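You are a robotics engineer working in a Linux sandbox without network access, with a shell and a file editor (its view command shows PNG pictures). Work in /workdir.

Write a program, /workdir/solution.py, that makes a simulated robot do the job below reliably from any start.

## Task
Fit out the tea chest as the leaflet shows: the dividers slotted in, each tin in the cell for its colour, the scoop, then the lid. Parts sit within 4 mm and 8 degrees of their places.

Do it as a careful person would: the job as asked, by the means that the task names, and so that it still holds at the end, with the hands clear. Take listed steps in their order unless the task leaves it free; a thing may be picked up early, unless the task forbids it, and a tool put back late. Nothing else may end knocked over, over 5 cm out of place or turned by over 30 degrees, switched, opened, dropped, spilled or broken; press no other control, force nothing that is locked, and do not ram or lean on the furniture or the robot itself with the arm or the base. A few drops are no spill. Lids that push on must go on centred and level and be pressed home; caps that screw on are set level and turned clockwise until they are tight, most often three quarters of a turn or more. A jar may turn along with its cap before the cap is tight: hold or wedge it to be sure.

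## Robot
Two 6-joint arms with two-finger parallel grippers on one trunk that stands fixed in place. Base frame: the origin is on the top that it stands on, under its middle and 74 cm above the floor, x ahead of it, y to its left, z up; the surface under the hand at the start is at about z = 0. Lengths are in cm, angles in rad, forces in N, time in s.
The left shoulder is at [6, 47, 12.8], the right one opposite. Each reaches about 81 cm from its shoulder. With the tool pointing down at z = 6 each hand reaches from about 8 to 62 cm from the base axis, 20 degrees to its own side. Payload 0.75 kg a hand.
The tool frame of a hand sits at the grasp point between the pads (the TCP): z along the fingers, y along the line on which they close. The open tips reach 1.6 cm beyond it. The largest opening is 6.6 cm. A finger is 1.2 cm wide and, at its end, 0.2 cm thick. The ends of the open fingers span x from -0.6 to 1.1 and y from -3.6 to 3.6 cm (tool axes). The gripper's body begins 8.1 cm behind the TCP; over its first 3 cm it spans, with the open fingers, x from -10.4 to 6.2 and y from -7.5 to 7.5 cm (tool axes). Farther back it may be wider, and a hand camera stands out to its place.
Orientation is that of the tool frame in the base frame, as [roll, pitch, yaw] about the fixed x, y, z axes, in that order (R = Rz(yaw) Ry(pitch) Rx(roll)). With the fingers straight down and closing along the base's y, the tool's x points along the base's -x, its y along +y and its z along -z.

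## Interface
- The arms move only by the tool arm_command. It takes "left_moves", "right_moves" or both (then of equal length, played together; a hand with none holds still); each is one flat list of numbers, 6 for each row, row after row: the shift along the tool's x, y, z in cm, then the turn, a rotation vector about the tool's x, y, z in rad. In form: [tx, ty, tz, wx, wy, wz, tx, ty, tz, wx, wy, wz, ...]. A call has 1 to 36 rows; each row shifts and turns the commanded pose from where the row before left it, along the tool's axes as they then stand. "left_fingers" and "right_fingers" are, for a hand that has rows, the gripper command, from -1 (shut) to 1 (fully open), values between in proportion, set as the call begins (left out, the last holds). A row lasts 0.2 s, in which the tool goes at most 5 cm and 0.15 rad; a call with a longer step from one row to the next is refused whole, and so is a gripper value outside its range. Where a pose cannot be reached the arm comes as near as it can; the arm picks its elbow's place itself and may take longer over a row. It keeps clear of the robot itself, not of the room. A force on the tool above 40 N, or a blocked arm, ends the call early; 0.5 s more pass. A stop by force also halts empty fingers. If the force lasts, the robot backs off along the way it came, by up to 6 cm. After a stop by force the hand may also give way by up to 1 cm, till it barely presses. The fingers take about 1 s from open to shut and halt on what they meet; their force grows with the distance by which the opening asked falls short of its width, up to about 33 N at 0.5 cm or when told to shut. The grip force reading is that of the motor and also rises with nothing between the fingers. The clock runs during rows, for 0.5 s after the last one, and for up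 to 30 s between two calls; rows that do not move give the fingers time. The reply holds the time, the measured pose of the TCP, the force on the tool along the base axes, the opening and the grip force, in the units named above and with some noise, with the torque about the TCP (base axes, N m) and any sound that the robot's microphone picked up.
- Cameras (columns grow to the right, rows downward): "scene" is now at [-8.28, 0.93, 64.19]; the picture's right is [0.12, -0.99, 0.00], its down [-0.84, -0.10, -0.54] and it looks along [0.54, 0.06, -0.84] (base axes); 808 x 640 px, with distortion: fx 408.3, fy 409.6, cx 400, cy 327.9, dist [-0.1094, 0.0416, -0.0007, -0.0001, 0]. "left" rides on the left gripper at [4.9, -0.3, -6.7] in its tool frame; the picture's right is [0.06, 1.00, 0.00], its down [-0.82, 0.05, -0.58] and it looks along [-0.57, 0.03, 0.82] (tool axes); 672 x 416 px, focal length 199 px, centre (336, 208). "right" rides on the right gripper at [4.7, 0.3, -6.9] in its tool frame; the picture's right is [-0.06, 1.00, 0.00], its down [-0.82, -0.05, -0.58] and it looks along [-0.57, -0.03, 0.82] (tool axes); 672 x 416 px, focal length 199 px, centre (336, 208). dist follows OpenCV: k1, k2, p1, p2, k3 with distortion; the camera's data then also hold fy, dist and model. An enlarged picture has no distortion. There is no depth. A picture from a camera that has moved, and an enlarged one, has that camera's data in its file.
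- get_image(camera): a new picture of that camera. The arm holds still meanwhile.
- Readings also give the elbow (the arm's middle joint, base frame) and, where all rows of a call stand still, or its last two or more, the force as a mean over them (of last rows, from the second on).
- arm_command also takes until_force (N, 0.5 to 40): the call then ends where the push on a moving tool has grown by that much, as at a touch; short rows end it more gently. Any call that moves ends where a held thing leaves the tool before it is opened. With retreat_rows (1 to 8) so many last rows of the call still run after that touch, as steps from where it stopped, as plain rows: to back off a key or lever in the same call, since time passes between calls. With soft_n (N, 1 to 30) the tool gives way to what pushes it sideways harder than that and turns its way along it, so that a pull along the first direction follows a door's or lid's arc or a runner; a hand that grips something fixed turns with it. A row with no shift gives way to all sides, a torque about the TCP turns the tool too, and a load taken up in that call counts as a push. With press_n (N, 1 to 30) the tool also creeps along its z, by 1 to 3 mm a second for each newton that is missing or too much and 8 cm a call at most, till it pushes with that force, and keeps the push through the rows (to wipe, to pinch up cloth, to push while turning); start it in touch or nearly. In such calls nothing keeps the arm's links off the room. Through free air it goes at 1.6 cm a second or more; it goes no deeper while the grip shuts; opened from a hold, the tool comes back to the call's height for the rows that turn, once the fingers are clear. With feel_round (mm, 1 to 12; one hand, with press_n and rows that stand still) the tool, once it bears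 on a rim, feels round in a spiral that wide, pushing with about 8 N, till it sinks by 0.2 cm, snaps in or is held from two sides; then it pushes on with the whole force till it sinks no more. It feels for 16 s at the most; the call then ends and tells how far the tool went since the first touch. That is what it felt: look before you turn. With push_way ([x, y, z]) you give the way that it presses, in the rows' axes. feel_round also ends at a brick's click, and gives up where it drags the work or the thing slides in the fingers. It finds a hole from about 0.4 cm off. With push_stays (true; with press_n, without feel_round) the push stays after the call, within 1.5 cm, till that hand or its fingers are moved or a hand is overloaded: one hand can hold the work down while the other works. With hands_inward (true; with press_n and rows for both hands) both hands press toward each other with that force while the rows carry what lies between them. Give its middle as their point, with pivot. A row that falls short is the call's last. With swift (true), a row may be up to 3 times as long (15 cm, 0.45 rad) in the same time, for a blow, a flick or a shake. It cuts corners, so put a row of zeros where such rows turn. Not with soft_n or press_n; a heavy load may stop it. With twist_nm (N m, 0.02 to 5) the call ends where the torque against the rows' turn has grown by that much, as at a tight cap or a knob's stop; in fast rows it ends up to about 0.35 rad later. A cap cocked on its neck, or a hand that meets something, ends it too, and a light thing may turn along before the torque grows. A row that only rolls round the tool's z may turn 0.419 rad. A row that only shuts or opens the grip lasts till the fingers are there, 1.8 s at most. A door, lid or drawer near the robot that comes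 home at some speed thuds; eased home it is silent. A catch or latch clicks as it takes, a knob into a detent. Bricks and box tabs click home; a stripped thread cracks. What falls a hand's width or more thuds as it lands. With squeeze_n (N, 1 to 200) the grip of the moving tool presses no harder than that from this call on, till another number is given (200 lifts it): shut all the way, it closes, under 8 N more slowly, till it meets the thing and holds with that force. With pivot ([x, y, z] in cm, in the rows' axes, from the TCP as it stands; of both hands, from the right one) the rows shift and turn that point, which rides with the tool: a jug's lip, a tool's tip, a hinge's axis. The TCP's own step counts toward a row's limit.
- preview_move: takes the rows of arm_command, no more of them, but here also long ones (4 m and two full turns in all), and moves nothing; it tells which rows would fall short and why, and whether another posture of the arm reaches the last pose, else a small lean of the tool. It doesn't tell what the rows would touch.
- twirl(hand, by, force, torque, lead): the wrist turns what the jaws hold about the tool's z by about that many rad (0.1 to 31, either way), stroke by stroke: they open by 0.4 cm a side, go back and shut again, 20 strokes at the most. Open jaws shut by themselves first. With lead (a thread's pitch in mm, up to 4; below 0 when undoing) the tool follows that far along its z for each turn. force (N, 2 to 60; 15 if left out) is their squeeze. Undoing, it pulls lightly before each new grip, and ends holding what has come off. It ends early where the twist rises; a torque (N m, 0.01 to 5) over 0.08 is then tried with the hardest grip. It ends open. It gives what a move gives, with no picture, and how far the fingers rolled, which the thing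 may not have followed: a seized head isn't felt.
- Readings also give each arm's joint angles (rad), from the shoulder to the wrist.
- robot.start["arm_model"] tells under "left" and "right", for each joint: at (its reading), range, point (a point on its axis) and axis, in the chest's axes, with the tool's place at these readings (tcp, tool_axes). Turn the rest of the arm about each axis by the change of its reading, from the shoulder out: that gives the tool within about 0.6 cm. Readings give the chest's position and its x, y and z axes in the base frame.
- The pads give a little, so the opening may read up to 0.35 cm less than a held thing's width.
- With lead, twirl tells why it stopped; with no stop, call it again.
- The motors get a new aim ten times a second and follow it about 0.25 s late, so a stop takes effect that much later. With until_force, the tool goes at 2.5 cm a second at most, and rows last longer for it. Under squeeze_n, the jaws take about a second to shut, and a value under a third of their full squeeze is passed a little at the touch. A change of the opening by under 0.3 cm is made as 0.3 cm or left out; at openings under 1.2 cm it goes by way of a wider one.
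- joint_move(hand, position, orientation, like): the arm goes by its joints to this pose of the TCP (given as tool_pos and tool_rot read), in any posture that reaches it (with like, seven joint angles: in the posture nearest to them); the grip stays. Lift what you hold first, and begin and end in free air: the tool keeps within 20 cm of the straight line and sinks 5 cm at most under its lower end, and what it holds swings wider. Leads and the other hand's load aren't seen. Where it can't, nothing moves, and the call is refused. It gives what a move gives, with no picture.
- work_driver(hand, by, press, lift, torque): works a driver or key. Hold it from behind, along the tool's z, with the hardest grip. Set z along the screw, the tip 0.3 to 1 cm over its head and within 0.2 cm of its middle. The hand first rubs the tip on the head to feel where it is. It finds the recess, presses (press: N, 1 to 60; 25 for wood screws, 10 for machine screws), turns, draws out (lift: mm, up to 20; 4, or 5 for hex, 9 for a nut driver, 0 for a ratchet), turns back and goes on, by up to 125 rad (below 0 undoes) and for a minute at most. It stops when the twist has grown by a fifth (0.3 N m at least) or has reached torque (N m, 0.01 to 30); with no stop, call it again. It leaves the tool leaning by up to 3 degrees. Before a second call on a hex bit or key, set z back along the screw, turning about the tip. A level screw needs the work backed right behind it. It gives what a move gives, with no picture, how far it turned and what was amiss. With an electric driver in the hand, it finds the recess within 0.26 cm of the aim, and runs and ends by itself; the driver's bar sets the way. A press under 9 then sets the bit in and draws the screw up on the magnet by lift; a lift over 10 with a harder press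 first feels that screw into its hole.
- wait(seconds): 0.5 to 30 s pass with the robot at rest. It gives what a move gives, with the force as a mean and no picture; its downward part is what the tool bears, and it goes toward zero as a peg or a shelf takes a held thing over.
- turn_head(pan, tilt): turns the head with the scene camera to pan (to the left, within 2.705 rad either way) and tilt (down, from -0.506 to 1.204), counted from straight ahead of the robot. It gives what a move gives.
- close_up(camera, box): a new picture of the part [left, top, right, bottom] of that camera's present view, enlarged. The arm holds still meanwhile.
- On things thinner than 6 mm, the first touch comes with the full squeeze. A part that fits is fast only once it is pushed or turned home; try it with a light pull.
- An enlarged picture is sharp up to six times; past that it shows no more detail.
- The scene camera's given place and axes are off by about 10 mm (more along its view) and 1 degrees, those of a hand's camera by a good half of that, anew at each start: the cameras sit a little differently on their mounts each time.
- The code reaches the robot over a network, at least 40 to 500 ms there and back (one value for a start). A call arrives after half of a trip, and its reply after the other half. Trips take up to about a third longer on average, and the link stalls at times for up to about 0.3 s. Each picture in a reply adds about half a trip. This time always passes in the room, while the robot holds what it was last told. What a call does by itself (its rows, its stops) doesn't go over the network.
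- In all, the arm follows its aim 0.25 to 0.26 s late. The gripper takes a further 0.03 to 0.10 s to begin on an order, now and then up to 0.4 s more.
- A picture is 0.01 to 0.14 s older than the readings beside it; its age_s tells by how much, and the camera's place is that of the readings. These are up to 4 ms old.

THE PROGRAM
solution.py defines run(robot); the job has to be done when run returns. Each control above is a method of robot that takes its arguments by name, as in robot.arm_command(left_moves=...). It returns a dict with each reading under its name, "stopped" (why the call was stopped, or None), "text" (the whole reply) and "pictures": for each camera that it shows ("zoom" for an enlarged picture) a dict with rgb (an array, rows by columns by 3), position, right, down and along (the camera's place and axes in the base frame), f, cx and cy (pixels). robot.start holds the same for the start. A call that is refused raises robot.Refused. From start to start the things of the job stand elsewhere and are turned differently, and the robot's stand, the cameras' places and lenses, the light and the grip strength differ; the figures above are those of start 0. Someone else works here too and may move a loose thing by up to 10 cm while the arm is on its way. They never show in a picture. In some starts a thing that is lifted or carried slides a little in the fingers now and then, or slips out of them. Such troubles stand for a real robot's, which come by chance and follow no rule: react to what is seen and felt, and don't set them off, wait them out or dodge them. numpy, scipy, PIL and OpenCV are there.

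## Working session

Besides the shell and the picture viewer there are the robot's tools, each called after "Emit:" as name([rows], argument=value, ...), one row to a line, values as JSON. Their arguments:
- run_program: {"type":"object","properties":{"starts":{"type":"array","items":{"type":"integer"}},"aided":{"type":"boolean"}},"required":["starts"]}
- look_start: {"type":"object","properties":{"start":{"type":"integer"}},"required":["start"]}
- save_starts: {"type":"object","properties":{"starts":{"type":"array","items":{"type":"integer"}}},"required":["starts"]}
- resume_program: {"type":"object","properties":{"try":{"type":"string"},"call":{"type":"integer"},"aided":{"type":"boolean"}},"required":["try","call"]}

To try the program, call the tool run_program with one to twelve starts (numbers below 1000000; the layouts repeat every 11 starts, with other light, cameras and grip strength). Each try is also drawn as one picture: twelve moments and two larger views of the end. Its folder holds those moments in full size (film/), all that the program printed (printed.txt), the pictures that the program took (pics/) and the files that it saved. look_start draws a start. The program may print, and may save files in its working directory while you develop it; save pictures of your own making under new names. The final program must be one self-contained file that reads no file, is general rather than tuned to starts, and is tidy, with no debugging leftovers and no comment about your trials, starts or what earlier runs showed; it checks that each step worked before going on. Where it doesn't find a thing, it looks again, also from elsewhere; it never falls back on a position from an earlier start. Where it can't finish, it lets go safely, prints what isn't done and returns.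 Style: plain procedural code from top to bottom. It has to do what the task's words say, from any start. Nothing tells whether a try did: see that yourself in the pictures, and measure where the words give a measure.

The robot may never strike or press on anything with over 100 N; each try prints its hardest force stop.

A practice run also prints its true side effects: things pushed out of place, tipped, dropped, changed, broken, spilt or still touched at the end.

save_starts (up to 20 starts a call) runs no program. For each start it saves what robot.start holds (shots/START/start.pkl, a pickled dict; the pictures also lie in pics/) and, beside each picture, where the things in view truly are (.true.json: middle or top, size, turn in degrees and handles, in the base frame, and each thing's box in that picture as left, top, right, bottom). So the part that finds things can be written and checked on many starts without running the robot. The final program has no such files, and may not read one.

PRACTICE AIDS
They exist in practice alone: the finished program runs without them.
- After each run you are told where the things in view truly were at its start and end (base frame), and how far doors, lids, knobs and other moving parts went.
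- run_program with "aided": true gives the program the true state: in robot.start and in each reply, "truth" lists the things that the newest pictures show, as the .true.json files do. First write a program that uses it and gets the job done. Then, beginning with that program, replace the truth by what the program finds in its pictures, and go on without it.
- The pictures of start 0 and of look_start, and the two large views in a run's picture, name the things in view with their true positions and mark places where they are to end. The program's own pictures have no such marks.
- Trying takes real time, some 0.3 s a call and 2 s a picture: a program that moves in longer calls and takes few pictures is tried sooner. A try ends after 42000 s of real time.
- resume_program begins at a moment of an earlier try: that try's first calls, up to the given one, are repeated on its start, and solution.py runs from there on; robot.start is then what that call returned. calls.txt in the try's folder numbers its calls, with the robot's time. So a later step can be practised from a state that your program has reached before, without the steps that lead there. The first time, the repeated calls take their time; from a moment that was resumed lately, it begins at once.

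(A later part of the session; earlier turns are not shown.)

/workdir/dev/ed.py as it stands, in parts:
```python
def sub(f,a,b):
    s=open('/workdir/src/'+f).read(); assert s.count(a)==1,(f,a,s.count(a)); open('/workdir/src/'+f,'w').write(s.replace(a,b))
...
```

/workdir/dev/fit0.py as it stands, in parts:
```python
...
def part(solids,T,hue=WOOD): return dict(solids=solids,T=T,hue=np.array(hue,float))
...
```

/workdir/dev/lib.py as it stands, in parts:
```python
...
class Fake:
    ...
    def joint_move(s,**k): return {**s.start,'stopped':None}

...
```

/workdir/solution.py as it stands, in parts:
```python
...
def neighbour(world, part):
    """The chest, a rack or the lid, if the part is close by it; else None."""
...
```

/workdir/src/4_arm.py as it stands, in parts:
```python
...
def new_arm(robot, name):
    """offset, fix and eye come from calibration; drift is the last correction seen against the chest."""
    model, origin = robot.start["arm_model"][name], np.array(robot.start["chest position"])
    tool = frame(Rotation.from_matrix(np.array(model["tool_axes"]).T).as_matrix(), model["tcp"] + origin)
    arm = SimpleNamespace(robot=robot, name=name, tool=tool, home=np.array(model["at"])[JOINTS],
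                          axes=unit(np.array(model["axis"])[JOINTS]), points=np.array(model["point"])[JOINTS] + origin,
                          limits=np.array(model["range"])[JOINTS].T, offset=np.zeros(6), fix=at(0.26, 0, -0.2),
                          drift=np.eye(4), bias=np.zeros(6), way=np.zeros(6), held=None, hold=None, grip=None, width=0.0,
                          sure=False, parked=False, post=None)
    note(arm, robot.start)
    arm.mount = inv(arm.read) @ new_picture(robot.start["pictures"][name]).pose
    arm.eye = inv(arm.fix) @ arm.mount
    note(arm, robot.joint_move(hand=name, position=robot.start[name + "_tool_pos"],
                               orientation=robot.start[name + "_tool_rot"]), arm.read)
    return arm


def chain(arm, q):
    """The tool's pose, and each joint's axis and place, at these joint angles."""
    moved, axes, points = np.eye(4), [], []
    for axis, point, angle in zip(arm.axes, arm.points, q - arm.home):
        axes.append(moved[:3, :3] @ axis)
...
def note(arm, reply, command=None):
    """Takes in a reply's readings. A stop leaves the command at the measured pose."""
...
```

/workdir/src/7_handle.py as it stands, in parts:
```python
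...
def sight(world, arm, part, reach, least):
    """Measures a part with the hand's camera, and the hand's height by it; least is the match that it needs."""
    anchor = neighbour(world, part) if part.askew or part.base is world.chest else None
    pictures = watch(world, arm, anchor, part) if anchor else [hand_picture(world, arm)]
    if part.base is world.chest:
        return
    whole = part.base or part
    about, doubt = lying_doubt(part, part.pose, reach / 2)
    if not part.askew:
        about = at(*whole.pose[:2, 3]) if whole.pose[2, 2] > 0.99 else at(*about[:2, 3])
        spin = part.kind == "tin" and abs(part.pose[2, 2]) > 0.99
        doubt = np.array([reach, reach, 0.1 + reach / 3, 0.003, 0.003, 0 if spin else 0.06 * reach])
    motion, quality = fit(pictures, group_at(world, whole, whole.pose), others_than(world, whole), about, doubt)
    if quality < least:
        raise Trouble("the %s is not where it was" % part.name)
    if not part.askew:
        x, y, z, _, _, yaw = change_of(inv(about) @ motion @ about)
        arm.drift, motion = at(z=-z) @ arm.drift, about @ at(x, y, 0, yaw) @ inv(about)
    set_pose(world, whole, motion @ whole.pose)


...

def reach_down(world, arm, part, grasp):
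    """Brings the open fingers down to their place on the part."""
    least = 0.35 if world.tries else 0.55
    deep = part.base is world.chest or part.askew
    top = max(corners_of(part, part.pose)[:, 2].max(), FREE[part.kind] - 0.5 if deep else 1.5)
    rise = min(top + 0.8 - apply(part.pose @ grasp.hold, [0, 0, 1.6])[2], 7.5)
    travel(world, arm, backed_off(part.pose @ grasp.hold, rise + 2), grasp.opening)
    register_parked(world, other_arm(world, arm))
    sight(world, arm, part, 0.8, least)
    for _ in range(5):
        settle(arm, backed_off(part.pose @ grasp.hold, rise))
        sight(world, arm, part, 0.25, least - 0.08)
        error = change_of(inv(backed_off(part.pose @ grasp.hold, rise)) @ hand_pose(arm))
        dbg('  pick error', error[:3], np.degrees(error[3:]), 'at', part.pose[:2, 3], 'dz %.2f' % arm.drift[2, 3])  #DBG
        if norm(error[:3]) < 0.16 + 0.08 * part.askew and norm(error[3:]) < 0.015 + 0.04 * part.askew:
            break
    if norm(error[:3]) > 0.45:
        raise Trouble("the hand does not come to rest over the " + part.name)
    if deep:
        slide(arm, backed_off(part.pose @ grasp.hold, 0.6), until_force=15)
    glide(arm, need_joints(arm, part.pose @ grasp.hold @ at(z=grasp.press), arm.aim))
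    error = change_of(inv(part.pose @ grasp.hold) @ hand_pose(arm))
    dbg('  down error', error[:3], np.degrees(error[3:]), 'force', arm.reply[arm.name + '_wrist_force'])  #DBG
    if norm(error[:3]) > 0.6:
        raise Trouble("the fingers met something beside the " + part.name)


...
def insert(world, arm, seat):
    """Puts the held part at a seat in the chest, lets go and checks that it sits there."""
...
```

```bash
cd /workdir && cat src/9_run.py src/6_plan.py
```

```text
# ---------------------------------------------------------------- the job

def holder(world, part):
    return next((arm for arm in world.arms if arm.held is part), None)


def in_chest(world, part, pose):
    """Whether the part reaches down into the chest at this pose."""
    if world.chest.pose is None:
        return False
    return (np.abs(apply(inv(world.chest.pose), corners_of(part, pose))) < [6, 13.8, RIM]).all(1).any()


def back_away(world):
    """Draws the hands clear and parks them after a failed step; notes what they no longer hold."""
    reply = world.robot.wait(seconds=2)
    for arm in world.arms:
        note(arm, reply, arm.command)
        dbg('  back away', arm.name, arm.gap, arm.held and arm.held.name)  #DBG
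        if arm.held is not None and not holds(arm):
            print("the %s has slipped out of the fingers" % arm.held.name)
            arm.held = None
    for arm in sorted(world.arms, key=lambda arm: arm.held is not None):
        hand, other = hand_pose(arm, arm.aim), hand_pose(other_arm(world, arm))
        height = apply(hand, carried_points(arm))[:, 2].min()
        if norm((hand - other)[:3, 3]) < 12:
            slide(arm, hand @ at(z=-5), 1.0)
        elif arm.held is not None and in_chest(world, arm.held, held_pose(arm)):
            draw_out(world, arm)
        elif height < 6.5:
            slide(arm, backed_off(hand, 6.5 - height), 0.4)
        park(world, [arm])


def put(world, part, seat, may_wait):
    """Brings one part to its seat in the chest, and tries again whenever a step fails.

    Gives False if the part may wait and lies so awkwardly that others had better go first.
    """
    world.tries, failed, move = 0, False, None
    for attempt in range(12):
        try:
            if failed:
                back_away(world)
            in_rack = part.base is not None and part.base is not world.chest and world.tries < 3
            view = take_stock(world, [part.base if in_rack else part] if failed else [])
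            if failed: dbg_truth(world, part)  #DBG
            failed = False
            if attempt == 0 and world.waiting is None:
                world.before = view.picture
                for other in world.parts:
                    other.was = other.pose
            if world.chest.pose is None:
                raise Trouble("the chest is not to be seen")
            if holder(world, part) is None:
                if part.base is world.chest and norm((part.seat - seat)[:3, 3]) < 0.1:
                    return True
                if may_wait and world.tries > 2 and (part.pose is None or neighbour(world, part) is not world.chest):
                    return False
                if part.pose is None:
                    raise Trouble("the %s is not to be seen" % part.name)
                t0 = time.process_time()  #DBG
                move = plan(world, part, seat)
                dbg('PLAN', part.name, move.picker.name, 'HANDOVER' * (move.picker is not move.placer), 'cost %.2f' % move.cost, 'hold', dbg_pose(move.grasp.hold), move.grasp.opening, 'to', dbg_pose(move.spot), '%.1fs' % (time.process_time() - t0))  #DBG
                if move.placer is None:
                    drag(world, move.picker, part, move.grasp, move.spot)
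                    continue
                pick(world, move.picker, part, move.grasp)
            if holder(world, part) is not move.placer:
                hand_over(world, move)
            if move.base is None:
                set_down(world, move.placer, move.spot)
            else:
                insert(world, move.placer, move.spot)
                if norm((move.spot - seat)[:3, 3]) < 0.1:
                    return True
        except (Trouble, world.robot.Refused) as trouble:
            print("trying again:", trouble)
            dbg('TROUBLE', trouble)  #DBG
            world.tries, failed = world.tries + 1, True
            if world.tries == 7:
                break
            if world.tries == 5 and DBG.drops: break  #DBG
    raise Trouble("the %s could not be put in its place" % part.name)


def prepare(world):
    """Calibrates the arms against the chest and finds all parts."""
    if world.calibrated: return  #DBG
    for _ in range(3):
        try:
            world.calibrated = False
            survey(world, [world.chest])
            if world.chest.pose is None:
                raise Trouble("the chest is not to be seen")
            calibrate(world)
            survey(world, [part for part in world.parts if part.base is None and part is not world.chest])
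            return
        except (Trouble, world.robot.Refused) as trouble:
            print("trying again:", trouble)
    raise Trouble("the arms could not be calibrated against the chest")


def give_up(world):
    """Sets down what a hand still holds on a free patch of the table, and parks the arms."""
    for arm in world.arms:
        lie = None if arm.held is None else levelled(arm.held, downward(0, 0, 0) @ arm.grip)
        for spot in [] if lie is None else free_spots(world, arm.held, at(*-lie[:2, 3]) @ lie):
            q = joints_for(arm, spot @ inv(arm.grip), bend=0.6)
            if q is not None and room_for(world, arm, q, OPEN)[1] > 1:
                set_down(world, arm, spot)
                break
    park(world, world.arms)


def run(robot):
    world = new_world(robot)
    world, first = dbg_resume(robot, world)  #DBG
    steps = [(part, at(0, y, FLOOR)) for part, y in zip(world.shorts, GROOVES)]
    steps.append((world.long, at(0, LONG_SEAT, FLOOR, np.pi / 2)))
    steps += [(tin, at(*CELLS[tin.colour], FLOOR)) for tin in world.tins]
    steps += [(world.scoop, at(0, SCOOP_SEAT, FLOOR)), (world.lid, at(0, 0, RIM))]
    steps = steps[first:]  #DBG
    try:
        prepare(world)
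        while steps:
            dbg_save(world, 15 - len(steps))  #DBG
            part, seat = steps[0]
            alike = sum(other.kind == part.kind for other, _ in steps[1:])
            if put(world, part, seat, alike > 0 and world.waiting is None):
                world.waiting = None if world.waiting is part else world.waiting
            else:
                world.waiting = part
                steps.insert(alike + 1, (part, seat))
                dbg('TROUBLE postponed', part.name)  #DBG
            steps.pop(0)
        park(world, world.arms)
    except (Trouble, robot.Refused) as trouble:
        print("giving up:", trouble)
        print("not in place:", ", ".join(part.name for part, _ in steps) or "nothing")
        try:
            back_away(world)
            give_up(world)
        except (Trouble, robot.Refused) as trouble:
            print("the hands could not be cleared:", trouble)
real_new_world = new_world; new_world = lambda robot: real_new_world(robot) if robot.start['time_s'] < 1 else None  #DBG
# ---------------------------------------------------------------- choosing hand and grasp

# For each kind of part: its width between the fingers, their opening to take it and to let it go,
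# and the turns about its upright that leave it the same.
WIDTH = {"short": 0.4, "long": 0.4, "tin": 4.4, "scoop": 1.3, "lid": 2.36}
TAKE = {"short": 2.6, "long": 3.0, "tin": 6.2, "scoop": 3.4, "lid": 5.0}
LEAVE = {"short": 1.8, "long": 1.8, "tin": 5.1, "scoop": 2.0, "lid": 4.5}
TURNS = {"short": (0, np.pi), "long": (0,), "tin": np.arange(24) * np.pi / 12, "scoop": (0,), "lid": (0, np.pi)}
RISE = {"short": 6, "long": 6, "tin": 8, "scoop": 8, "lid": 4}  # the hand's way up from the part's seat


def new_grasp(hold, width, opening, cost=0.0, turn=0.0, press=0.0, aside=0.0):
    """hold is the hand's pose in the part's frame; the open hand aims press beyond it and aside off the middle."""
    return SimpleNamespace(hold=hold @ at(y=aside), width=width, opening=opening, cost=cost, turn=turn, press=press,
                           centred=hold)


def holds_for(part):
    """Poses of the hand in which it can seat the part, each with a cost for its lean."""
    spots = {"short": [(-0.95, 1.9, 0), (-2.7, 1.9, 0)], "tin": [(0, 4.3, 0)],
             "long": [(x, 1.9, yaw) for x in (-LONG_SEAT, 5.2 - LONG_SEAT) for yaw in (0, np.pi)],
             "scoop": [(-2.1, 0.6, yaw) for yaw in (0, np.pi)],
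             "lid": [(0, 3.6, yaw) for yaw in np.arange(12) * np.pi / 12]}[part.kind]
    best = 0.17 if part.kind == "short" else 0
    holds = [(4 * (lean - best) ** 2 + 0.3 * abs(x) * (part.kind == "short"), downward(x, 0, z, yaw, lean) @ at(z=-1.6))
             for x, z, yaw in spots for lean in (0, 0.17, -0.17, 0.33, -0.33, 0.45, 0.56)]
    return sorted(holds, key=lambda option: option[0])


def turned(part, hold, opening, cost=0.0, aside=0.0):
    """All grasps that come to the same as this hold."""
    return [new_grasp(at(yaw=turn) @ hold, WIDTH[part.kind], opening, cost, turn, aside=aside) for turn in TURNS[part.kind]]


def ways_to_take(world, part, hold):
    """Grasps for a hold; among other things also with a narrow opening, and with one finger close to the part."""
    tight = LEAVE[part.kind] + 0.2
    if part.base is world.chest:
        return turned(part, hold, tight)
    grasps, aside = turned(part, hold, TAKE[part.kind]), (tight - WIDTH[part.kind]) / 2 - 0.2
    for side in (0, 1, -1) if part.askew else ():
        grasps += turned(part, hold, tight, 1 + 0.4 * abs(side), side * aside)
    return grasps


def rescue_grasps(part):
    """Grasps from all round that serve to pick a fallen part up."""
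    ends = {"short": (-4.5, -3.6, -2.2, 0, 2.2, 3.6, 4.5), "long": (-9.5, -7.2, -2.2, 3, 8, 10)}.get(part.kind, ())
    lines = [((x, 0, 1.7), way, width, depth) for x in ends
             for way, width, depth in (((0, 1, 0), 0.4, 0.1), ((0, 0, 1), 3.4, 0.7), ((0, 0, 1), 3.4, 0))]
    if part.kind == "tin":
        lines = [((0, 0, z), at(yaw=yaw)[:3, 0], 4.4, 0.8) for z in (1.6, 3.1) for yaw in np.arange(12) * np.pi / 12]
        lines.append(((0, 0, 3.1), (0, 0, 1), 6.15, 0.5))
    if part.kind == "scoop":
        lines = [((2.65, 0, 1), (0, 1, 0), 3.3, 0.4), ((2.65, 0, 1), (0, 0, 1), 1.9, 0.6)]
    grasps, palm = [], grid((-2.5, 0, 2.5), (0,), (-5, -7, -9))
    for middle, way, width, depth in lines:
        for angle, side in grid(np.arange(16) * np.pi / 8, (1, -1)):
            along = rot(angle * np.array(way)) @ ([1, 0, 0] if way[2] else [0, 0, 1])
            hold = frame(np.c_[side * np.cross(way, along), side * np.array(way), along], middle) @ at(z=depth - 1.6)
            if distance(posed(part, at()), apply(hold, palm)).min() > 1:
                for opening in {min(width + 1.8, OPEN), min(width + 0.9, OPEN)}:
                    cost = (opening < width + 1) + (depth == 0)
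                    grasps.append(new_grasp(hold, width, opening, cost, press=0.45 * (depth == 0)))
    return grasps


def backed_off(hand, by):
    """A pose of the hand further up, by the way that keeps a part between the fingers."""
    return at(*by * unit([0, 0, 1] - hand[2, 1] * hand[:3, 1])) @ hand


def strain(q):
    return 0.06 * q[5] ** 2 + 0.2 * q[3] ** 2 + 4 * max(q[4] - 1.9, 0)


def posture_cost(arm, pose, rise):
    """How awkward the arm is at a pose and on the way up from it; also its joint angles there."""
    q = joints_for(arm, pose, bend=0.5) if pose[2, 2] < -0.6 else None
    above = None if q is None else joints_for(arm, backed_off(pose, rise), q, 0.36)
    if above is None:
        return np.inf, q
    return 4 * max(1 - above[2], 0) ** 2 + strain(q), q


def easiest(world, arm, part, pose, grasps, rise, count=1):
    """The few grasps that cost least with the part at a pose, each with its cost."""
    options, best = [(*posture_cost(arm, pose @ grasp.hold, rise), grasp) for grasp in grasps], []
    for cost, q, grasp in sorted(options, key=lambda option: option[0] + option[2].cost):
        if cost + grasp.cost >= (best[-1][0] if len(best) == count else np.inf):
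            break
        hand = at(z=grasp.press / 2) @ pose @ grasp.hold
        fingers, *closing = (room_around(world, apply(hand, hand_points(gap)[0]), [part])
                             for gap in np.linspace(grasp.opening, grasp.width + 0.3, 3))
        if min(fingers, *closing) < (0.03 if world.tries < 2 else -0.12):
            continue
        above = joints_for(arm, backed_off(hand_pose(arm, q), 9), q)
        body = min(room_for(world, arm, joints, grasp.opening, [part])[1] for joints in (q, above) if joints is not None)
        if body > 0.4:
            cost += grasp.cost + 3 * max(0.6 - fingers, 0) + 0.5 * max(2.5 - body, 0)
            best = sorted(best + [(cost, grasp)], key=lambda option: option[0])[:count]
    return best


def choose(world, part, start, goal):
    """The easiest way for one hand to move the part between two poses, or None."""
    best = SimpleNamespace(cost=np.inf)
    for arm in world.arms:
        for cost, hold in holds_for(part):
            if cost >= best.cost:
                break
            for leaving, leave in easiest(world, arm, part, goal, turned(part, hold, LEAVE[part.kind]), RISE[part.kind]):
                grasps = ways_to_take(world, part, hold) if cost + leaving < best.cost else []
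                for taking, take in easiest(world, arm, part, start, grasps, 4.5):
                    if cost + leaving + taking < best.cost:
                        best = SimpleNamespace(cost=cost + leaving + taking, picker=arm, placer=arm, grasp=take,
                                               turn=at(yaw=leave.turn - take.turn))
    return best if best.cost < np.inf else None


def at_ease(world, arm, part, hand):
    """Whether the hand can come to a pose in the air from behind, with room and with its joints well within reach."""
    for back in (0, 9):
        q = joints_for(arm, hand @ at(z=-back), bend=0.7)
        if q is None or q[4] < 0.5 or strain(q) > 1 or np.abs(q - arm.limits).min() < 0.2:
            return False
        if min(room_for(world, arm, q, OPEN, [part])) < 2.5:
            return False
    return True


def meeting_poses(world, part, move):
    """A few poses of the part in the air where both hands reach their holds, best before a plain background."""
    holds = [move.grasp.hold if arm is move.picker else move.take.hold for arm in world.arms]
    left, right = (hold[:3, 2] for hold in holds)
    across, up = unit(right - left), -unit(left + right)
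    centred = frame([np.cross(across, up), across, up], [0, 0, 0]) @ at(*-np.mean(holds, 0)[:3, 3])
    steps, found = grid((0, -1, 1), (0, -1, 1, -2, 2), (0, 1), (0, -1, 1), (0, -1, 1, -2, 2), (0, -1, 1, -2, 2)), []
    alike = [other for other in others_than(world, part) if other.colour == part.colour]
    for step in steps[np.argsort(norm(steps), kind="stable")][:600]:
        pose = twist([28, 0, 17, 0, 0, 0] + step * [7, 8, 6, 0.25, 0.35, 0.4]) @ centred
        corners = corners_of(part, pose)
        if corners[:, 2].min() > SAFE_LEVEL and all(at_ease(world, arm, part, pose @ hold) for arm, hold in zip(world.arms, holds)):
            eye = apply(pose @ move.take.hold @ at(z=-4), move.placer.eye[:3, 3])
            rays = unit(np.linspace(corners, corners[::-1], 5).reshape(-1, 3) - eye)
            found.append(((cast(alike, eye, rays)[2] >= 0).mean(), pose))
            if len(found) == 20 or sum(share == 0 for share, _ in found) == 3:
                break
    return [pose for _, pose in sorted(found, key=lambda option: option[0])[:3]]


def choose_handover(world, part, start, goal):
    """A way for one hand to pick the part up as it lies and for the other to take it on from there, or None."""
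    pairs, rescues = [], rescue_grasps(part)
    for picker, placer in (world.arms, world.arms[::-1]):
        picks = easiest(world, picker, part, start, rescues, 4.5, 8)
        for cost, hold in holds_for(part) if picks else ():
            for leaving, leave in easiest(world, placer, part, goal, turned(part, hold, LEAVE[part.kind]), RISE[part.kind]):
                for take in turned(part, hold, TAKE[part.kind]):
                    for picking, grasp in picks:
                        angle = np.arccos(np.clip(grasp.hold[:3, 2] @ take.hold[:3, 2], -1, 1))
                        if 1.1 < angle < 2.5:
                            pairs.append(SimpleNamespace(cost=cost + leaving + picking + (angle - 1.7) ** 2, picker=picker,
                                                         placer=placer, grasp=grasp, take=take,
                                                         turn=at(yaw=leave.turn - take.turn)))
    points, tries = surface_of(hand_part(TAKE[part.kind]), 1.0)[0], 0
    for move in sorted(pairs, key=lambda pair: pair.cost):
        gaps = distance(posed(hand_part(move.grasp.opening), move.grasp.hold), apply(move.take.hold, points))
        if (gaps > np.clip(0.8 - 0.3 * points[:, 2], 0.8, 3)).all() and tries < 12:
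            move.meetings, tries = meeting_poses(world, part, move), tries + 1
            if move.meetings:
                return move
    return None


def free_spots(world, part, lie):
    """Places on the table with room for the part, lying this way up."""
    points = apply(lie, grid(*[np.linspace(low, high, 7) for low, high in part.bounds.T])) * [1, 1, 0] + [0, 0, 2.5]
    places = grid((14, 19, 24, 30, 36, 42), (0, -6, 6, -12, 12, -24, 24, -36, 36), (0,), (0, np.pi / 2))
    return [at(*place) @ lie for place in sorted(places, key=lambda place: abs(place[1]) > 12)
            if room_around(world, apply(at(*place), points), [part]) > 2.4]


def choose_clearing(world, part):
    """A way to take a fallen part from among other things and lay it down in the open, or None."""
    lie, rescues = levelled(part, part.pose), rescue_grasps(part)
    spots = free_spots(world, part, at(*-middle_of(part, lie)[:2, 3]) @ lie)
    picks = [(cost, arm, grasp) for arm in world.arms for cost, grasp in easiest(world, arm, part, part.pose, rescues, 4.5, 4)]
    for cost, arm, grasp in sorted(picks, key=lambda option: option[0]):
        for spot in spots:
            if easiest(world, arm, part, at(z=0.5) @ spot, [grasp], 4.5):
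                return SimpleNamespace(cost=cost + 1.5, picker=arm, placer=arm, grasp=grasp, base=None, spot=spot)
    return None


def choose_drag(world, part):
    """A way to draw a flat divider out of a narrow place with the shut fingertips, or None."""
    rescues, length = rescue_grasps(part), np.arctan2(part.pose[1, 0], part.pose[0, 0])
    points, options = apply(at(z=0.3) @ part.pose, surface_of(part, 0.4)[0][::5]), []
    for reach, angle in grid((1.3, 3, 6), length + np.arange(8) * np.pi / 4):
        shift = reach * at(yaw=angle)[:3, 0]
        if room_around(world, np.vstack(points + np.linspace(shift / 3, shift, 3)[:, None]), [part]) > 0.1:
            spot = at(*shift) @ part.pose
            options += [(cost + 0.1 * reach, spot) for arm in world.arms for cost, _ in easiest(world, arm, part, spot, rescues, 4.5)]
    x, y = apply(part.pose, [0.8, 0, 1.4])[:2]
    touches = [new_grasp(inv(part.pose) @ downward(x, y, 0.4, yaw, lean) @ at(z=-1.6), 0, 0, lean, press=0.45)
               for yaw, lean in grid(np.arange(8) * np.pi / 4, (0, 0.3, 0.5))]
    touches = [(cost, arm, grasp) for arm in world.arms for cost, grasp in easiest(world, arm, part, part.pose, touches, 4.5, 4)]
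    for _, spot in sorted(options, key=lambda option: option[0]):
        for cost, arm, grasp in sorted(touches, key=lambda option: option[0]):
            if easiest(world, arm, part, spot, [grasp], 4.5):
                return SimpleNamespace(cost=cost, picker=arm, placer=None, grasp=grasp, spot=spot)
    return None


def choose_route(world, part, seat, method):
    """A move of the part to its seat in the chest, or else to where the other hand reaches it; or None."""
    goal, moves = world.chest.pose @ seat, []
    stops = [(base, spot) for base, spot in seats_for(world, part) if base is world.chest and part.kind == "short"]
    stops += [(None, spot) for spot in free_spots(world, part, at()) if part.kind not in ("short", "long")]
    for base, spot in [(world.chest, seat)] + stops:
        middle = spot if base is None else base.pose @ spot
        if spot is not seat and norm((middle - part.pose)[:3, 3]) < 1:
            continue
        first = method(world, part, part.pose, middle)
        second = first and (spot is seat or choose(world, part, middle, goal))
        if second:
            first.base, first.spot = base, spot @ first.turn
            if spot is seat:
                return first
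            moves.append((first.cost + second.cost, first))
        if len(moves) == 3 or method is choose and not can_take(world, part):
            break
    return min(moves, key=lambda option: option[0])[1] if moves else None


def plan(world, part, seat):
    """The next move of the part toward its seat in the chest."""
    for arm in world.arms:
        arm.drift, arm.sure = np.eye(4), False
    moves = [choose_route(world, part, seat, choose)]
    if moves[0] is None:
        moves = [choose_route(world, part, seat, choose_handover)]
        if part.askew or room_around(world, corners_of(part, part.pose) * [1, 1, 0] + [0, 0, 2.5], [part]) < 2:
            moves.append(choose_clearing(world, part))
    if not any(moves) and part.kind in ("short", "long") and abs(part.pose[2, 1]) > 0.99 and not part.askew:
        moves.append(choose_drag(world, part))
    if not any(moves):
        raise Trouble("no hand can take the %s to its place" % part.name)
    return min(filter(None, moves), key=lambda move: move.cost)


def can_take(world, part):
    """Whether a hand can grasp the part, as it lies, in a way that lets it seat the part."""
    return any(easiest(world, arm, part, part.pose, ways_to_take(world, part, hold), 4.5)
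               for _, hold in holds_for(part) for arm in world.arms)
```

```bash
cd /workdir && cat src/5c_fallen.py; cat src/dbg.py; cat dev/ed.py dev/sum.py
```

```text
# ---------------------------------------------------------------- finding a part in any pose

FINE = 0.2
FINE_X, FINE_Y = np.arange(-6, 72, FINE), np.arange(-60, 75, FINE)
FLAT = Rotation.create_group("O").as_matrix()  # the ways in which a box lies flat
# Turns about a part's middle that leave its outline much the same.
LOOK_ALIKES = {"short": [(np.pi, 0, 0)], "long": np.pi * np.eye(3), "tin": [], "lid": [(0, np.pi, 0)],
               "scoop": np.pi * np.vstack([np.eye(3), [(0.5, 0, 0), (-0.5, 0, 0)]])}


def seats_for(world, part):
    """The free seats that the part fits: what it would stand in, and its pose there."""
    seats = {"short": [(world.chest, at(0, y, FLOOR)) for y in GROOVES] + [(world.stand, at(0, y, 1.2)) for y in STAND_SLOTS],
             "long": [(world.chest, at(0, LONG_SEAT, FLOOR, np.pi / 2)), (world.rest, at(-0.25, 0, 1.2))],
             "tin": [(world.chest, at(*cell, FLOOR)) for cell in CELLS.values()],
             "scoop": [(world.chest, at(0, SCOOP_SEAT, FLOOR))], "lid": [(world.chest, at(0, 0, RIM))]}[part.kind]
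    taken = [other for other in world.parts if other is not part and other.kind == part.kind]
    return [(base, seat) for base, seat in seats if base.pose is not None
            and not any(other.base is base and norm((other.seat - seat)[:3, 3]) < 1 for other in taken)]


def drawn(picture, parts):
    """For each pixel: the point of the parts or the table that it should show, the normal there and whose it is."""
    rays = rays_of(picture, grid(*map(np.arange, picture.blind.shape))[:, ::-1])
    depth, normal, owner = cast(parts, picture.pose[:3, 3], rays)
    points = picture.pose[:3, 3] + rays * depth[:, None]
    return points.reshape(picture.tones.shape), normal.reshape(picture.tones.shape), owner.reshape(picture.blind.shape)


def paleness(picture, faces):
    """How much lighter and less red each pixel is than is usual on its face, as the dividers' wood is."""
    pale = picture.tones[..., 0] - 3 * picture.tones[..., 1]
    for face in np.unique(faces[picture.blind == 0]):
        pale[faces == face] -= np.percentile(pale[(faces == face) & (picture.blind == 0)], 65)
    return pale


def evidence_for(world, picture, part, usual):
    """Per pixel: how much it speaks for (1) or against (-1) the part and its edges, and the known things' depth."""
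    others = others_than(world, part)
    points, normals, owner = drawn(picture, others + world.fixtures)
    depth, taken = norm(points - picture.pose[:3, 3]), owner >= 0
    table = ~taken & (picture.blind == 0) & (np.abs(points - [30, 5, 0]) < [33, 63, 1]).all(2)
    match = likeness(picture.tones - np.median(picture.tones[table | ~table.any()], axis=0), part.colour, 1.45)
    over = 0.5 * match - 0.6
    if part.kind in ("short", "long"):
        faces = 10 * owner + (normals[..., 2] > 0.5) * (1 + (points[..., 2] > 2))
        over = over + match * np.clip(4 * paleness(picture, faces) - 0.5, -0.2, 1.1)
    area = np.where(taken, over, 2 * match - 1)
    layout = np.dstack([normals, owner, 5 * np.log(depth)]).astype(np.float32)
    creases = norm(cv2.morphologyEx(layout, cv2.MORPH_GRADIENT, np.ones((5, 5)))) > 0.7
    edges = np.where(creases, 0.15, edge_strength(picture.tones) * cv2.dilate(match, np.ones((3, 3))))
    if usual and part.was is not None:
        change, changed = change_in(world, picture)
        shadow = (change[..., 0] < 0) & (norm(change[..., 1:]) < 0.05 - 0.25 * change[..., 0]) & (part.colour != "black")
        fresh = changed * (1 + (1.4 * match - 0.4) * np.where(shadow, 0.25, 1)) - 1
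        moved = [other for other in others if other.was is not None and norm((other.was - other.pose).ravel()) > 0.3]
        stale = drawn(picture, [posed(other, other.was) for other in moved + [part]] + moved)[2] >= 0
        stale = cv2.dilate(stale.astype(np.uint8), np.ones((5, 5)))
        area, edges = np.where(stale, area, fresh), np.where(stale, edges, edge_strength(change))
    area, edges = ((image * (1 - picture.blind)).astype(np.float32) for image in (area, edges - 0.3))
    return SimpleNamespace(picture=picture, area=area, edges=edges, depth=depth.astype(np.float32))


def edge_strength(tones):
    slope = np.hypot(*(norm(cv2.Sobel(tones.astype(np.float32), -1, dx, 1 - dx)) for dx in (0, 1))) / 8
    return slope / (slope + 0.04)


def pose_scores(evidences, shape, turns, middles):
    """For many poses of a part's middle: the evidence within and along its outline, about 1 for a plain match."""
    scores = 0
    for evidence in evidences:
        eye = evidence.picture.pose[:3, 3]
        facing = np.maximum(np.einsum("nij,ni->nj", turns, unit(eye - middles)) @ shape.normals.T, 0)
        for own, image, weight in ((shape.points, evidence.area, 2.5 * facing), (shape.edges, evidence.edges, 1.2)):
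            points = own @ turns.transpose(0, 2, 1) + middles[:, None]
            pixels = project(evidence.picture, points)
            seen = norm(points - eye) < sample(evidence.depth, pixels) + 0.5
            scores += (weight * seen * sample(image, pixels, 0)).mean(1)
    return scores / len(evidences)


def shape_of(part):
    """Points on the part's surface and on its edges, about its middle."""
    points, normals = surface_of(part, 0.8 if part.kind == "lid" else 0.4)
    edges = outline(posed(part, at()), np.array([0, 0, 1e3]), 4e-4)[0]
    edges = edges[distance(posed(part, at()), edges + 0.1 * unit(edges - part.bounds.mean(0))) > 0]
    return SimpleNamespace(points=points - part.bounds.mean(0), normals=normals, edges=edges - part.bounds.mean(0))


def height_map(parts):
    """How high things reach over each point of the table."""
    sky = np.array([30, 0, 3e4])
    rays = unit(grid(FINE_X, FINE_Y, (0,)) - sky)
    return (sky[2] + rays[:, 2] * cast(parts, sky, rays)[0]).reshape(len(FINE_X), len(FINE_Y)).astype(np.float32)


def resting(heights, shape, turns, middles):
    """For many poses: how high the part's middle is when it bears on something, and how far beside its supports."""
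    core = (shape.points - 0.15 * shape.normals) @ turns.transpose(0, 2, 1)
    cells = (core[..., 1::-1] + middles[:, None, 1::-1] - [FINE_Y[0], FINE_X[0]]) / FINE
    levels = (sample(heights, cells, 50) - core[..., 2]).max(1)
    touching = sample(cv2.dilate(heights, np.ones((5, 5))), cells, 50) > core[..., 2] + levels[:, None] - 0.25
    ways = [(np.cos(angle), np.sin(angle), 0) for angle in np.arange(8) * np.pi / 4]
    overhang = np.max([np.where(touching, core @ way, 9).min(1) for way in ways], 0)
    return levels + 0.15, np.maximum(overhang, 0)


def likely_poses(world, evidences, part, shape, middle, reach):
    """Distinct poses, best first, in which the part would rest on the known things and fill the evidence."""
    rng, size, picture = np.random.default_rng(world.tries), np.ptp(part.bounds, axis=0), evidences[0].picture
    heights = height_map(others_than(world, part) + world.fixtures)
    rows, columns = np.nonzero(cv2.blur(evidences[0].area, (3, 3)) > 0.15)
    depths = evidences[0].depth[rows, columns] - rng.uniform(0, 4, len(rows))
    spots = picture.pose[:3, 3] + rays_of(picture, np.c_[columns, rows]) * depths[:, None]
    spots = spots[(np.abs(spots - middle) < reach).all(1)]
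    if len(spots) < 10:
        return []
    middles = rng.choice(spots, 8000) + rng.normal(size=(8000, 3)) * size.max() / 8
    turns = np.vstack([Rotation.from_rotvec(rng.uniform(0, 7, (4000, 1)) * [0, 0, 1]).as_matrix() @ rng.choice(FLAT, 4000),
                       Rotation.from_quat(rng.normal(size=(4000, 4))).as_matrix()])
    for spread in np.geomspace(1, 0.1, 10):
        # Several cameras tell the height by themselves, and a wedged part rests on nothing.
        wedged = np.arange(len(middles)) % 2 * (len(evidences) > 1)
        levels, overhang = resting(heights, shape, turns, middles)
        middles[:, 2] = np.where(wedged, middles[:, 2], levels)
        flat = np.abs(turns[:, 2]).max(1) > 0.9999
        if part.kind == "tin":
            flat = np.abs(np.abs(turns[:, 2, 2]) - 0.5) > 0.4999
        scores = pose_scores(evidences, shape, turns, middles) * (1 + 0.08 * flat - 0.02 * middles[:, 2])
        scores -= np.where(wedged, 0.05, 0.12 * overhang)
        looks = np.c_[middles, (turns * size / 2 @ turns.transpose(0, 2, 1)).reshape(-1, 9)]
        order, best = np.argsort(-scores), []
        while len(order) and len(best) < 25:
            best.append(order[0])
            order = order[norm(looks[order] - looks[order[0]]) > 0.6 + spread]
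        poses = [frame(turns[i], middles[i]) @ inv(middle_of(part, at())) for i in best]
        changes = rng.normal(size=(len(best), 90, 6)) * spread * np.repeat([1, 4 / size.max()], 3)
        changes[:, :30, 3:5] = changes[:, :2] = 0
        turns = Rotation.from_rotvec(changes[..., 3:].reshape(-1, 3)).as_matrix() @ np.repeat(turns[best], 90, 0)
        middles = (middles[best, None] + changes[..., :3]).reshape(-1, 3)
    return poses


def ring_contrast(world, picture, tin, height):
    """How plainly a picture shows the gold ring that runs round a tin's top at about this height."""
    eye = picture.pose[:3, 3]
    facing = np.arctan2(*apply(inv(tin.pose), eye)[1::-1])
    angles, heights = grid(facing + np.linspace(-1, 1, 15), height + np.linspace(-0.65, 0.65, 27)).T
    points = apply(tin.pose, np.c_[2.21 * np.cos(angles), 2.21 * np.sin(angles), heights]).reshape(15, 27, 3)
    pixels = project(picture, points)
    seen = cast([tin] + others_than(world), eye, unit(points[:, 13] - eye))[2] == 0
    tones = sample(picture.tones, pixels)[seen & (sample(picture.blind, pixels, 1)[:, 13] == 0)]
    ridge = ((tones[:, 5:-5] - tones[:, 10:]) * (tones[:, 5:-5] - tones[:, :-10])).sum(2)
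    return np.percentile(np.sqrt(np.maximum(ridge, 0)), 30, axis=0).max() if len(tones) > 4 else 0.0


def top_up(world, pictures, tin):
    """The tin's pose with its top at the end that the ring shows, and with its y level."""
    rings = [sum(ring_contrast(world, picture, tin, height) for picture in pictures) for height in (4.6, 1.6)]
    dbg('  rings', np.array(rings), 'axis', tin.pose[:3, 2])  #DBG
    axis = tin.pose[:3, 2] * (1 if rings[0] + 0.15 * tin.pose[2, 2] ** 3 > rings[1] else -1)
    level = unit(np.cross([1e-4, 0, 1], axis))
    return frame(np.c_[np.cross(level, axis), level, axis], middle_of(tin, tin.pose)[:3, 3]) @ inv(middle_of(tin, at()))


def neighbour(world, part):
    """The chest, a rack or the lid, if the part is close by it; else None."""
    for other in (world.chest, world.stand, world.rest, world.lid):
        if other is not part and other.pose is not None and other.base is None and other.pose[2, 2] > 0.999:
            offset = apply(inv(other.pose), middle_of(part, part.pose)[:3, 3])
            if (np.abs(offset[:2]) < other.bounds[1, :2] + 4.5).all():
                return other
    return None


def look_closely(world, part):
    """Pictures from a hand over the part and from the far cameras, if it lies by something that they can go by."""
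    anchor, (x, y, z) = neighbour(world, part), middle_of(part, part.pose)[:3, 3]
    options = grid((0, 0.3, 0.55), (9, 13), (0, 0.7, 1.4), (1, -1) if y > 0 else (-1, 1))
    for lean, height, turn, side in options if anchor else ():
        arm, pose = world.arms[int(side < 0)], downward(x, y, z, -side * turn, lean) @ at(x=-1, z=-height)
        q = joints_for(arm, pose, bend=0.5)
        if q is not None and room_around(world, apply(pose, np.vstack(hand_points(OPEN))), ()) > 3.5:
            travel(world, arm, pose, OPEN)
            register_parked(world, other_arm(world, arm))
            pictures = watch(world, arm, anchor, part)
            park(world, [arm])
            return pictures
    return []


def lying_doubt(part, pose, reach):
    """The axes and the doubt for fitting a part that may lie at any slant."""
    turn = reach * np.minimum(1.5 / norm(np.ptp(part.bounds, axis=0) * (1 - np.eye(3))), 0.35)
    return middle_of(part, pose), np.r_[reach, reach, reach, turn * [1, 1, part.kind != "tin"]]


def lies_flat(part, pose):
    return norm(corners_of(part, levelled(part, pose)) - corners_of(part, pose)).max() < 0.5


def in_seat(part, pose, seat, slack):
    """Whether a pose is as good as that of a seat."""
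    shift = (middle_of(part, pose) - middle_of(part, seat))[:3, 3] * [1, 1, 0.5 if part.kind == "scoop" else 1]
    turn = min(norm(turn_of(inv(pose) @ seat @ at(yaw=yaw))) for yaw in TURNS[part.kind])
    return norm(shift) < slack and (pose[2, 2] > 0.99 if part.kind == "tin" else turn < 0.12)


def weigh(world, part, guesses, pictures, outline_score):
    """Fits each guess to the pictures; gives the best one's match and pose."""
    others, results = others_than(world, part), []
    points, normals = surface_of(part, 1.0 if part.kind == "lid" else 0.4)
    seats = [base.pose @ seat for base, seat in seats_for(world, part)]
    pivot = at(z=1.425) if part.kind == "lid" else middle_of(part, at())  # the lid's is that of its frame
    for guess in guesses:
        for turn in [(0, 0, 0), *LOOK_ALIKES[part.kind]]:
            pose = guess @ pivot @ twist([0, 0, 0, *turn]) @ inv(pivot)
            about, doubt = lying_doubt(part, pose, 0.35)
            flat = lies_flat(part, pose)
            if flat:
                pose = levelled(part, pose)
                about, doubt = at(*about[:3, 3]), np.array([0.4, 0.4, 0.1, 0.003, 0.003, 0.08])
            motion, quality = fit(pictures, [posed(part, pose)], others, about, doubt, (1, 0.3))
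            pose = motion @ pose
            settled = flat or any(in_seat(part, pose, seat, 0.4) for seat in seats)
            core = apply(pose, points - 0.15 * normals)
            gaps = np.min([core[:, 2]] + [distance(other, core) for other in others], 0)
            sunk = max(-gaps.min() - 0.2, 0) + max((gaps < 0).mean() - 0.1, 0)
            results.append(((quality + 0.1 * settled - sunk) * max(outline_score(pose), 0.03) ** 0.5, quality - sunk, pose))
            dbg('   guess', dbg_pose(middle_of(part, pose)), 'q %.2f sil %.2f sunk %.2f' % (quality, outline_score(pose), sunk), flat, settled)  #DBG
    return max(results, key=lambda result: result[0])[1:]


def examine(world, view, part, evidence, shape):
    """Takes enlarged pictures of the likeliest place; gives the best match there, its pose and the pictures."""
    evidences = [evidence]

    def outline_score(pose):
        middle = middle_of(part, pose)[None]
        return pose_scores(evidences, shape, middle[:, :3, :3], middle[:, :3, 3])[0]

    guesses = likely_poses(world, evidences, part, shape, [30, 2, 0], [33, 62, 12] if part.kind == "tin" else [27, 50, 12])
    guesses = guesses[:6] + [base.pose @ seat for base, seat in seats_for(world, part)]
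    guesses.sort(key=outline_score, reverse=True)
    dbg_case(world, view, part, evidences, guesses, outline_score)  #DBG
    if not guesses or outline_score(guesses[0]) < (0.15 if view.usual else 0.4):
        return None
    middle = middle_of(part, guesses[0])[:3, 3]
    guesses = [pose for pose in guesses if outline_score(pose) > 0.4 * outline_score(guesses[0])
               and norm(middle_of(part, pose)[:3, 3] - middle) < 8]
    part.pose = guesses[0]
    try:
        pictures = look_closely(world, part)
    finally:
        part.pose = None
    if pictures:
        evidences += [evidence_for(world, picture, part, False) for picture in pictures]
        guesses += likely_poses(world, evidences, part, shape, middle, 7)[:6]
    pictures = pictures or [view.zoom(np.vstack([corners_of(part, pose) for pose in guesses]))]
    quality, pose = weigh(world, part, guesses, pictures, outline_score)
    dbg_case_end(world, pictures, posed(part, pose), quality)  #DBG
    done = np.zeros_like(view.picture.blind)
    paint(view.picture, done, middle + grid((-5, 5), (-5, 5), (-3, 3)), 0)
    evidence.area[done > 0] = -0.2
    return quality, pose, pictures


def search(world, view, part):
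    """Looks for a part that may have fallen anywhere, at any slant; sets its pose if it is found."""
    evidence, shape, finds = evidence_for(world, view.picture, part, view.usual), shape_of(part), []
    for _ in range(3 if view.usual else 1):
        finds += filter(None, [examine(world, view, part, evidence, shape)])
        if not finds or finds[-1][0] > 0.68:
            break
    quality, pose, pictures = max(finds, key=lambda one: one[0], default=(0, None, None))
    if quality < (0.42 if view.usual else 0.6):
        return
    part.pose = top_up(world, pictures, posed(part, pose)) if part.kind == "tin" else pose
    part.askew = not lies_flat(part, part.pose)
    part.pose = part.pose if part.askew else levelled(part, part.pose)
    for base, seat in seats_for(world, part):
        if in_seat(part, part.pose, base.pose @ seat, 0.42 + 0.04 * world.tries):
            part.base, part.seat, part.pose, part.askew = base, seat, base.pose @ seat, False
    dbg('SEARCHED', part.name, dbg_pose(middle_of(part, part.pose)), 'askew' * bool(part.askew), part.base and part.base.name, 'q %.2f' % quality)  #DBG
import pickle, time, os, zlib, warnings; warnings.simplefilter('ignore', UserWarning)
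np.set_printoptions(precision=2, suppress=True, linewidth=200)
DBG = SimpleNamespace(n=0, last=None, save=True, robot=None, t=0.0, keep=[])
DBG.save = 'runs' in os.getcwd(); DBG.log = open('log.txt', 'w') if DBG.save else None
def dbg(*a): print('%5.0f' % DBG.t, *a, file=DBG.log, flush=True)
def dbg_draw(views, found):
    out = []; k = 0
    for e in views:
        im = e.picture.rgb.copy(); b = e.picture.blind > 0
        im[b] = im[b] * 0.7 + np.array([0, 0, 45])
        for q, g in zip(e.pixels, found[k:]): cv2.circle(im, (int(q[0] * 16), int(q[1] * 16)), 15, (0, 255, 0) if g else (255, 0, 0), -1, cv2.LINE_AA, 4)
        k += len(e.pixels); out.append(im)
    h = max(i.shape[0] for i in out)
    return np.hstack([np.pad(i, ((0, h - i.shape[0]), (0, 0), (0, 0))) for i in out])
def dbg_fit(moving, views, found, change):
    DBG.n += 1; DBG.last = dbg_draw(views, found); name = moving[0].name.replace(' ', '_')
    if DBG.save:
        cv2.imwrite('f%03d_%s.jpg' % (DBG.n, name), DBG.last[..., ::-1], [1, 88])
        dbg('   fit', DBG.n, name, 'q %.2f n %d' % (np.mean(found), len(found)), change[:3], np.degrees(change[3:]))
def dbg_pose(T):
    e = np.degrees(Rotation.from_matrix(T[:3, :3]).as_euler('xyz'))
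    return '(%.2f %.2f %.2f | %.1f %.1f %.1f)' % (*T[:3, 3], *e)
def dbg_save(world, k):
    DBG.k = k
    if k > DBG.stop: raise Trouble('debug stop')
    robot = world.robot; t = robot.wait(seconds=0.5)['time_s']
    for o in [world] + world.arms: o.robot = None
    pickle.dump((world, k, t), open('state%02d.pkl' % k, 'wb'))
    for o in [world] + world.arms: o.robot = robot
def dbg_resume(robot, fresh):
    dbg_script(robot)
    if robot.start['time_s'] < 1: return fresh, 0
    world, k, t = pickle.load(open('/workdir/resume.pkl', 'rb'))
    for o in [world] + world.arms: o.robot = robot
    for p in world.parts:
        f = new_part(p.name, p.kind, p.colour); p.solids, p.bounds = f.solids, f.bounds
        for key, v in vars(f).items(): vars(p).setdefault(key, v)
    return world, k
def dbg_keep(pictures, moving, still, about, doubt, spreads):
    if not DBG.save: return
    ps = [dict(key=int(p.rgb.astype(int).sum()), pose=p.pose, focal=p.focal, centre=p.centre, blind=zlib.compress(p.blind.tobytes(), 1)) for p in pictures]
    slim = lambda parts: [(p.name, p.kind, p.colour, p.pose) for p in parts]
    with open('fits.pkl', 'ab') as f: pickle.dump((DBG.n + 1, ps, slim(moving), slim(still), about, doubt, spreads), f)

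def dbg_truth(world, part):
    r = world.robot.get_image(camera='scene')
    for t in r.get('truth') or []:
        if all(w in t['name'] for w in part.name.split()) and (part.pose is None or part.kind != 'short' or norm(middle_of(part, part.pose)[:3, 3] - t['centre']) < 3): dbg('  TRUTH', t['name'], t['centre'], t.get('yaw'), t.get('tilt'))

DBG.skew = np.eye(4); DBG.blind = 0; DBG.drops = {}; DBG.stop = 99; DBG.case = 0; DBG.k = 0
def dbg_script(robot):
    DBG.rng = np.random.default_rng(int(robot.start['pictures']['scene']['rgb'].astype(int).sum()) if robot.start['time_s'] < 1 else 0)
    exec(open('/workdir/dev/script.py').read(), dict(DBG=DBG, np=np, rng=DBG.rng)); dbg('DROPS', DBG.drops)
def dbg_drop(world, arm, seat, phase):
    if DBG.drops.get(DBG.k) != phase: return
    DBG.drops[DBG.k] = None; part = arm.held; rng = DBG.rng
    if phase == 'travel':
        goal = at(z=FREE[part.kind] + 1.5 - seat[2, 3]) @ world.chest.pose @ seat @ inv(arm.grip)
        a, b = raised(arm, arm.q, SAFE_LEVEL), raised(arm, need_joints(arm, goal), SAFE_LEVEL); path = eased(arm, a, b)
        i = int(len(path) * rng.uniform(0.15, 0.8)); follow(arm, eased(arm, arm.q, a) + path[:i]); rest = path[i:i + 3]
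    else: rest = [arm.aim]
    if phase != 'mouth' and rng.random() < 0.6:
        q = joints_for(arm, hand_pose(arm, arm.aim) @ twist(np.r_[0, 0, 0, rng.normal(size=3) * 0.12]), arm.aim)
        if q is not None: follow(arm, [q]); rest = [r + q - rest[0] for r in rest]
    follow(arm, rest, arm.gap + 1.0); set_fingers(arm, 0)
    raise Trouble('scripted drop of the %s in %s' % (part.name, phase))
def dbg_case(world, view, part, evidence, guesses, score):
    DBG.case += 1
    if not DBG.save: return
    robot = world.robot; truth = [t for t in robot.get_image(camera='scene').get('truth') or [] if all(w in t['name'] for w in part.name.split())]
    for o in [world] + world.arms: o.robot = None
    slim = SimpleNamespace(**{**vars(view), 'zoom': None}); DBG.blob = pickle.dumps((world, slim, part, truth))
    for o in [world] + world.arms: o.robot = robot
    pickle.dump((DBG.blob, None), open('case%02d.pkl' % DBG.case, 'wb'))
    dbg('CASE', DBG.case, part.name, [(dbg_pose(middle_of(part, g)), round(float(score(g)), 2)) for g in guesses[:1]])
def dbg_case_end(world, pictures, part, quality):
    if not DBG.save: return
    pickle.dump((DBG.blob, pictures, part.pose, world.chest.pose), open('case%02d.pkl' % DBG.case, 'wb'))
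def sub(f,a,b):
    s=open('/workdir/src/'+f).read(); assert s.count(a)==1,(f,a,s.count(a)); open('/workdir/src/'+f,'w').write(s.replace(a,b))
def between(f,a,b,new):
    """replace from the start of a up to (not including) b; b None: to the end"""
    s=open('/workdir/src/'+f).read(); i=s.index(a); j=len(s) if b is None else s.index(b,i+1); open('/workdir/src/'+f,'w').write(s[:i]+new+s[j:])
import sys,glob,re
for d in sorted(glob.glob('/workdir/runs/%s*'%sys.argv[1])):
    L=open(d+'/log.txt').read().split('\n'); out=[]; t0=None
    for l in L:
        w=l.split()
        if len(w)<2: continue
        if w[1]=='PLAN': t0=int(w[0]); arm=('L' if ' left ' in l else 'R'); n=0
        if w[1]=='stage': n+=1
        if w[1]=='PLACED': out.append('%s%s:%d/%d'%(arm,w[2][:3],int(w[0])-t0,n))
        if w[1] in('TROUBLE','TRUTH','displaced','NOT','glide','route') : out.append('\n   ['+re.sub(' +',' ',l.strip())[:110]+']')
    print(d.split('/')[-1],' '.join(out))
```

```bash
cd /workdir && cp -r src src_033 && cat > /tmp/e.py <<'EOF'
import sys; sys.path.insert(0,'/workdir/dev')
from ed import *
sub('7_handle.py','''def reach_down(world, arm, part, grasp):
    """Brings the open fingers down to their place on the part."""
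    least = 0.35 if world.tries else 0.55
    deep = part.base is world.chest or part.askew
''','''def lies_deep(world, part):
    return part.base is world.chest or part.askew


def reach_down(world, arm, part, grasp):
    """Brings the open fingers down to their place on the part."""
    least, deep = 0.35 if world.tries else 0.55, lies_deep(world, part)
''')
sub('7_handle.py','''    deep = part.base is world.chest or part.askew
    at_chest''','''    deep = lies_deep(world, part)
    at_chest''')
sub('7_handle.py','''neighbour(world, part) if part.askew or part.base is world.chest else None''','''neighbour(world, part) if lies_deep(world, part) else None''')
sub('4_arm.py','''    note(arm, robot.joint_move(hand=name, position=robot.start[name + "_tool_pos"],
                               orientation=robot.start[name + "_tool_rot"]), arm.read)
    return arm
''','''    return arm


def take_command(arm):
    """Commands the pose that the tool is at, so that the rows that follow start from a known one."""
    note(arm, move_joints(arm, arm.read), arm.read)
''') if False else None
EOF
python3 /tmp/e.py; python3 build.py final; awk 'length>120{print FILENAME": "FNR": "length}' solution.py | wc -l;  awk 'length>124{print FNR": "length": "$0}' solution.py
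cat > dev/lint.py <<'EOF'
import ast,sys,re
src=open('/workdir/solution.py').read(); tree=ast.parse(src)
names=[n.id for n in ast.walk(tree) if isinstance(n,ast.Name) and isinstance(n.ctx,ast.Load)]
import builtins
top=set(dir(builtins))
for n in tree.body:
    if isinstance(n,(ast.FunctionDef,ast.ClassDef)):
        top.add(n.name)
        if n.name not in names and n.name!='run': print('unused def',n.name)
    elif isinstance(n,ast.Assign):
        for t in ast.walk(n):
            if isinstance(t,ast.Name) and isinstance(t.ctx,ast.Store):
                top.add(t.id)
                if t.id not in names: print('unused const',t.id)
    elif isinstance(n,(ast.Import,ast.ImportFrom)):
        for a in n.names:
            top.add(a.asname or a.name)
            if (a.asname or a.name) not in names: print('unused import',a.name)
for f in tree.body:
    if isinstance(f,ast.FunctionDef):
        st={n.id for n in ast.walk(f) if isinstance(n,ast.Name) and isinstance(n.ctx,ast.Store)}|{a.arg for a in ast.walk(f) if isinstance(a,ast.arg)}|{g.name for g in ast.walk(f) if isinstance(g,ast.FunctionDef)}|{h.name for h in ast.walk(f) if isinstance(h,ast.ExceptHandler) and h.name}
        ld={n.id for n in ast.walk(f) if isinstance(n,ast.Name) and isinstance(n.ctx,ast.Load)}
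        for v in st-ld-{'_',f.name}: print('unused local',f.name,v)
        for v in ld-st-top: print('UNDEFINED',f.name,v)
attrs={n.attr for n in ast.walk(tree) if isinstance(n,ast.Attribute) and isinstance(n.ctx,ast.Load)}
for c in ast.walk(tree):
    if isinstance(c,ast.Call) and getattr(c.func,'id','')=='SimpleNamespace':
        for k in c.keywords:
            if k.arg and k.arg not in attrs: print('unused field',k.arg)
EOF
python3 dev/lint.py
```

```text
2170 lines
23
1175: 126:     seats = {"short": [(world.chest, at(0, y, FLOOR)) for y in GROOVES] + [(world.stand, at(0, y, 1.2)) for y in STAND_SLOTS],
1588: 132:         if corners[:, 2].min() > SAFE_LEVEL and all(at_ease(world, arm, part, pose @ hold) for arm, hold in zip(world.arms, holds)):
1633: 127:     picks = [(cost, arm, grasp) for arm in world.arms for cost, grasp in easiest(world, arm, part, part.pose, rescues, 4.5, 4)]
1649: 134:             options += [(cost + 0.1 * reach, spot) for arm in world.arms for cost, _ in easiest(world, arm, part, spot, rescues, 4.5)]
1653: 129:     touches = [(cost, arm, grasp) for arm in world.arms for cost, grasp in easiest(world, arm, part, part.pose, touches, 4.5, 4)]
1952: 125:         if attempt and (np.abs(np.c_[error[:, :2], error[:, 2] - error[:, 2].mean()]) < slack * (0.8 + 0.2 * attempt)).all():
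unused local candidates score
```

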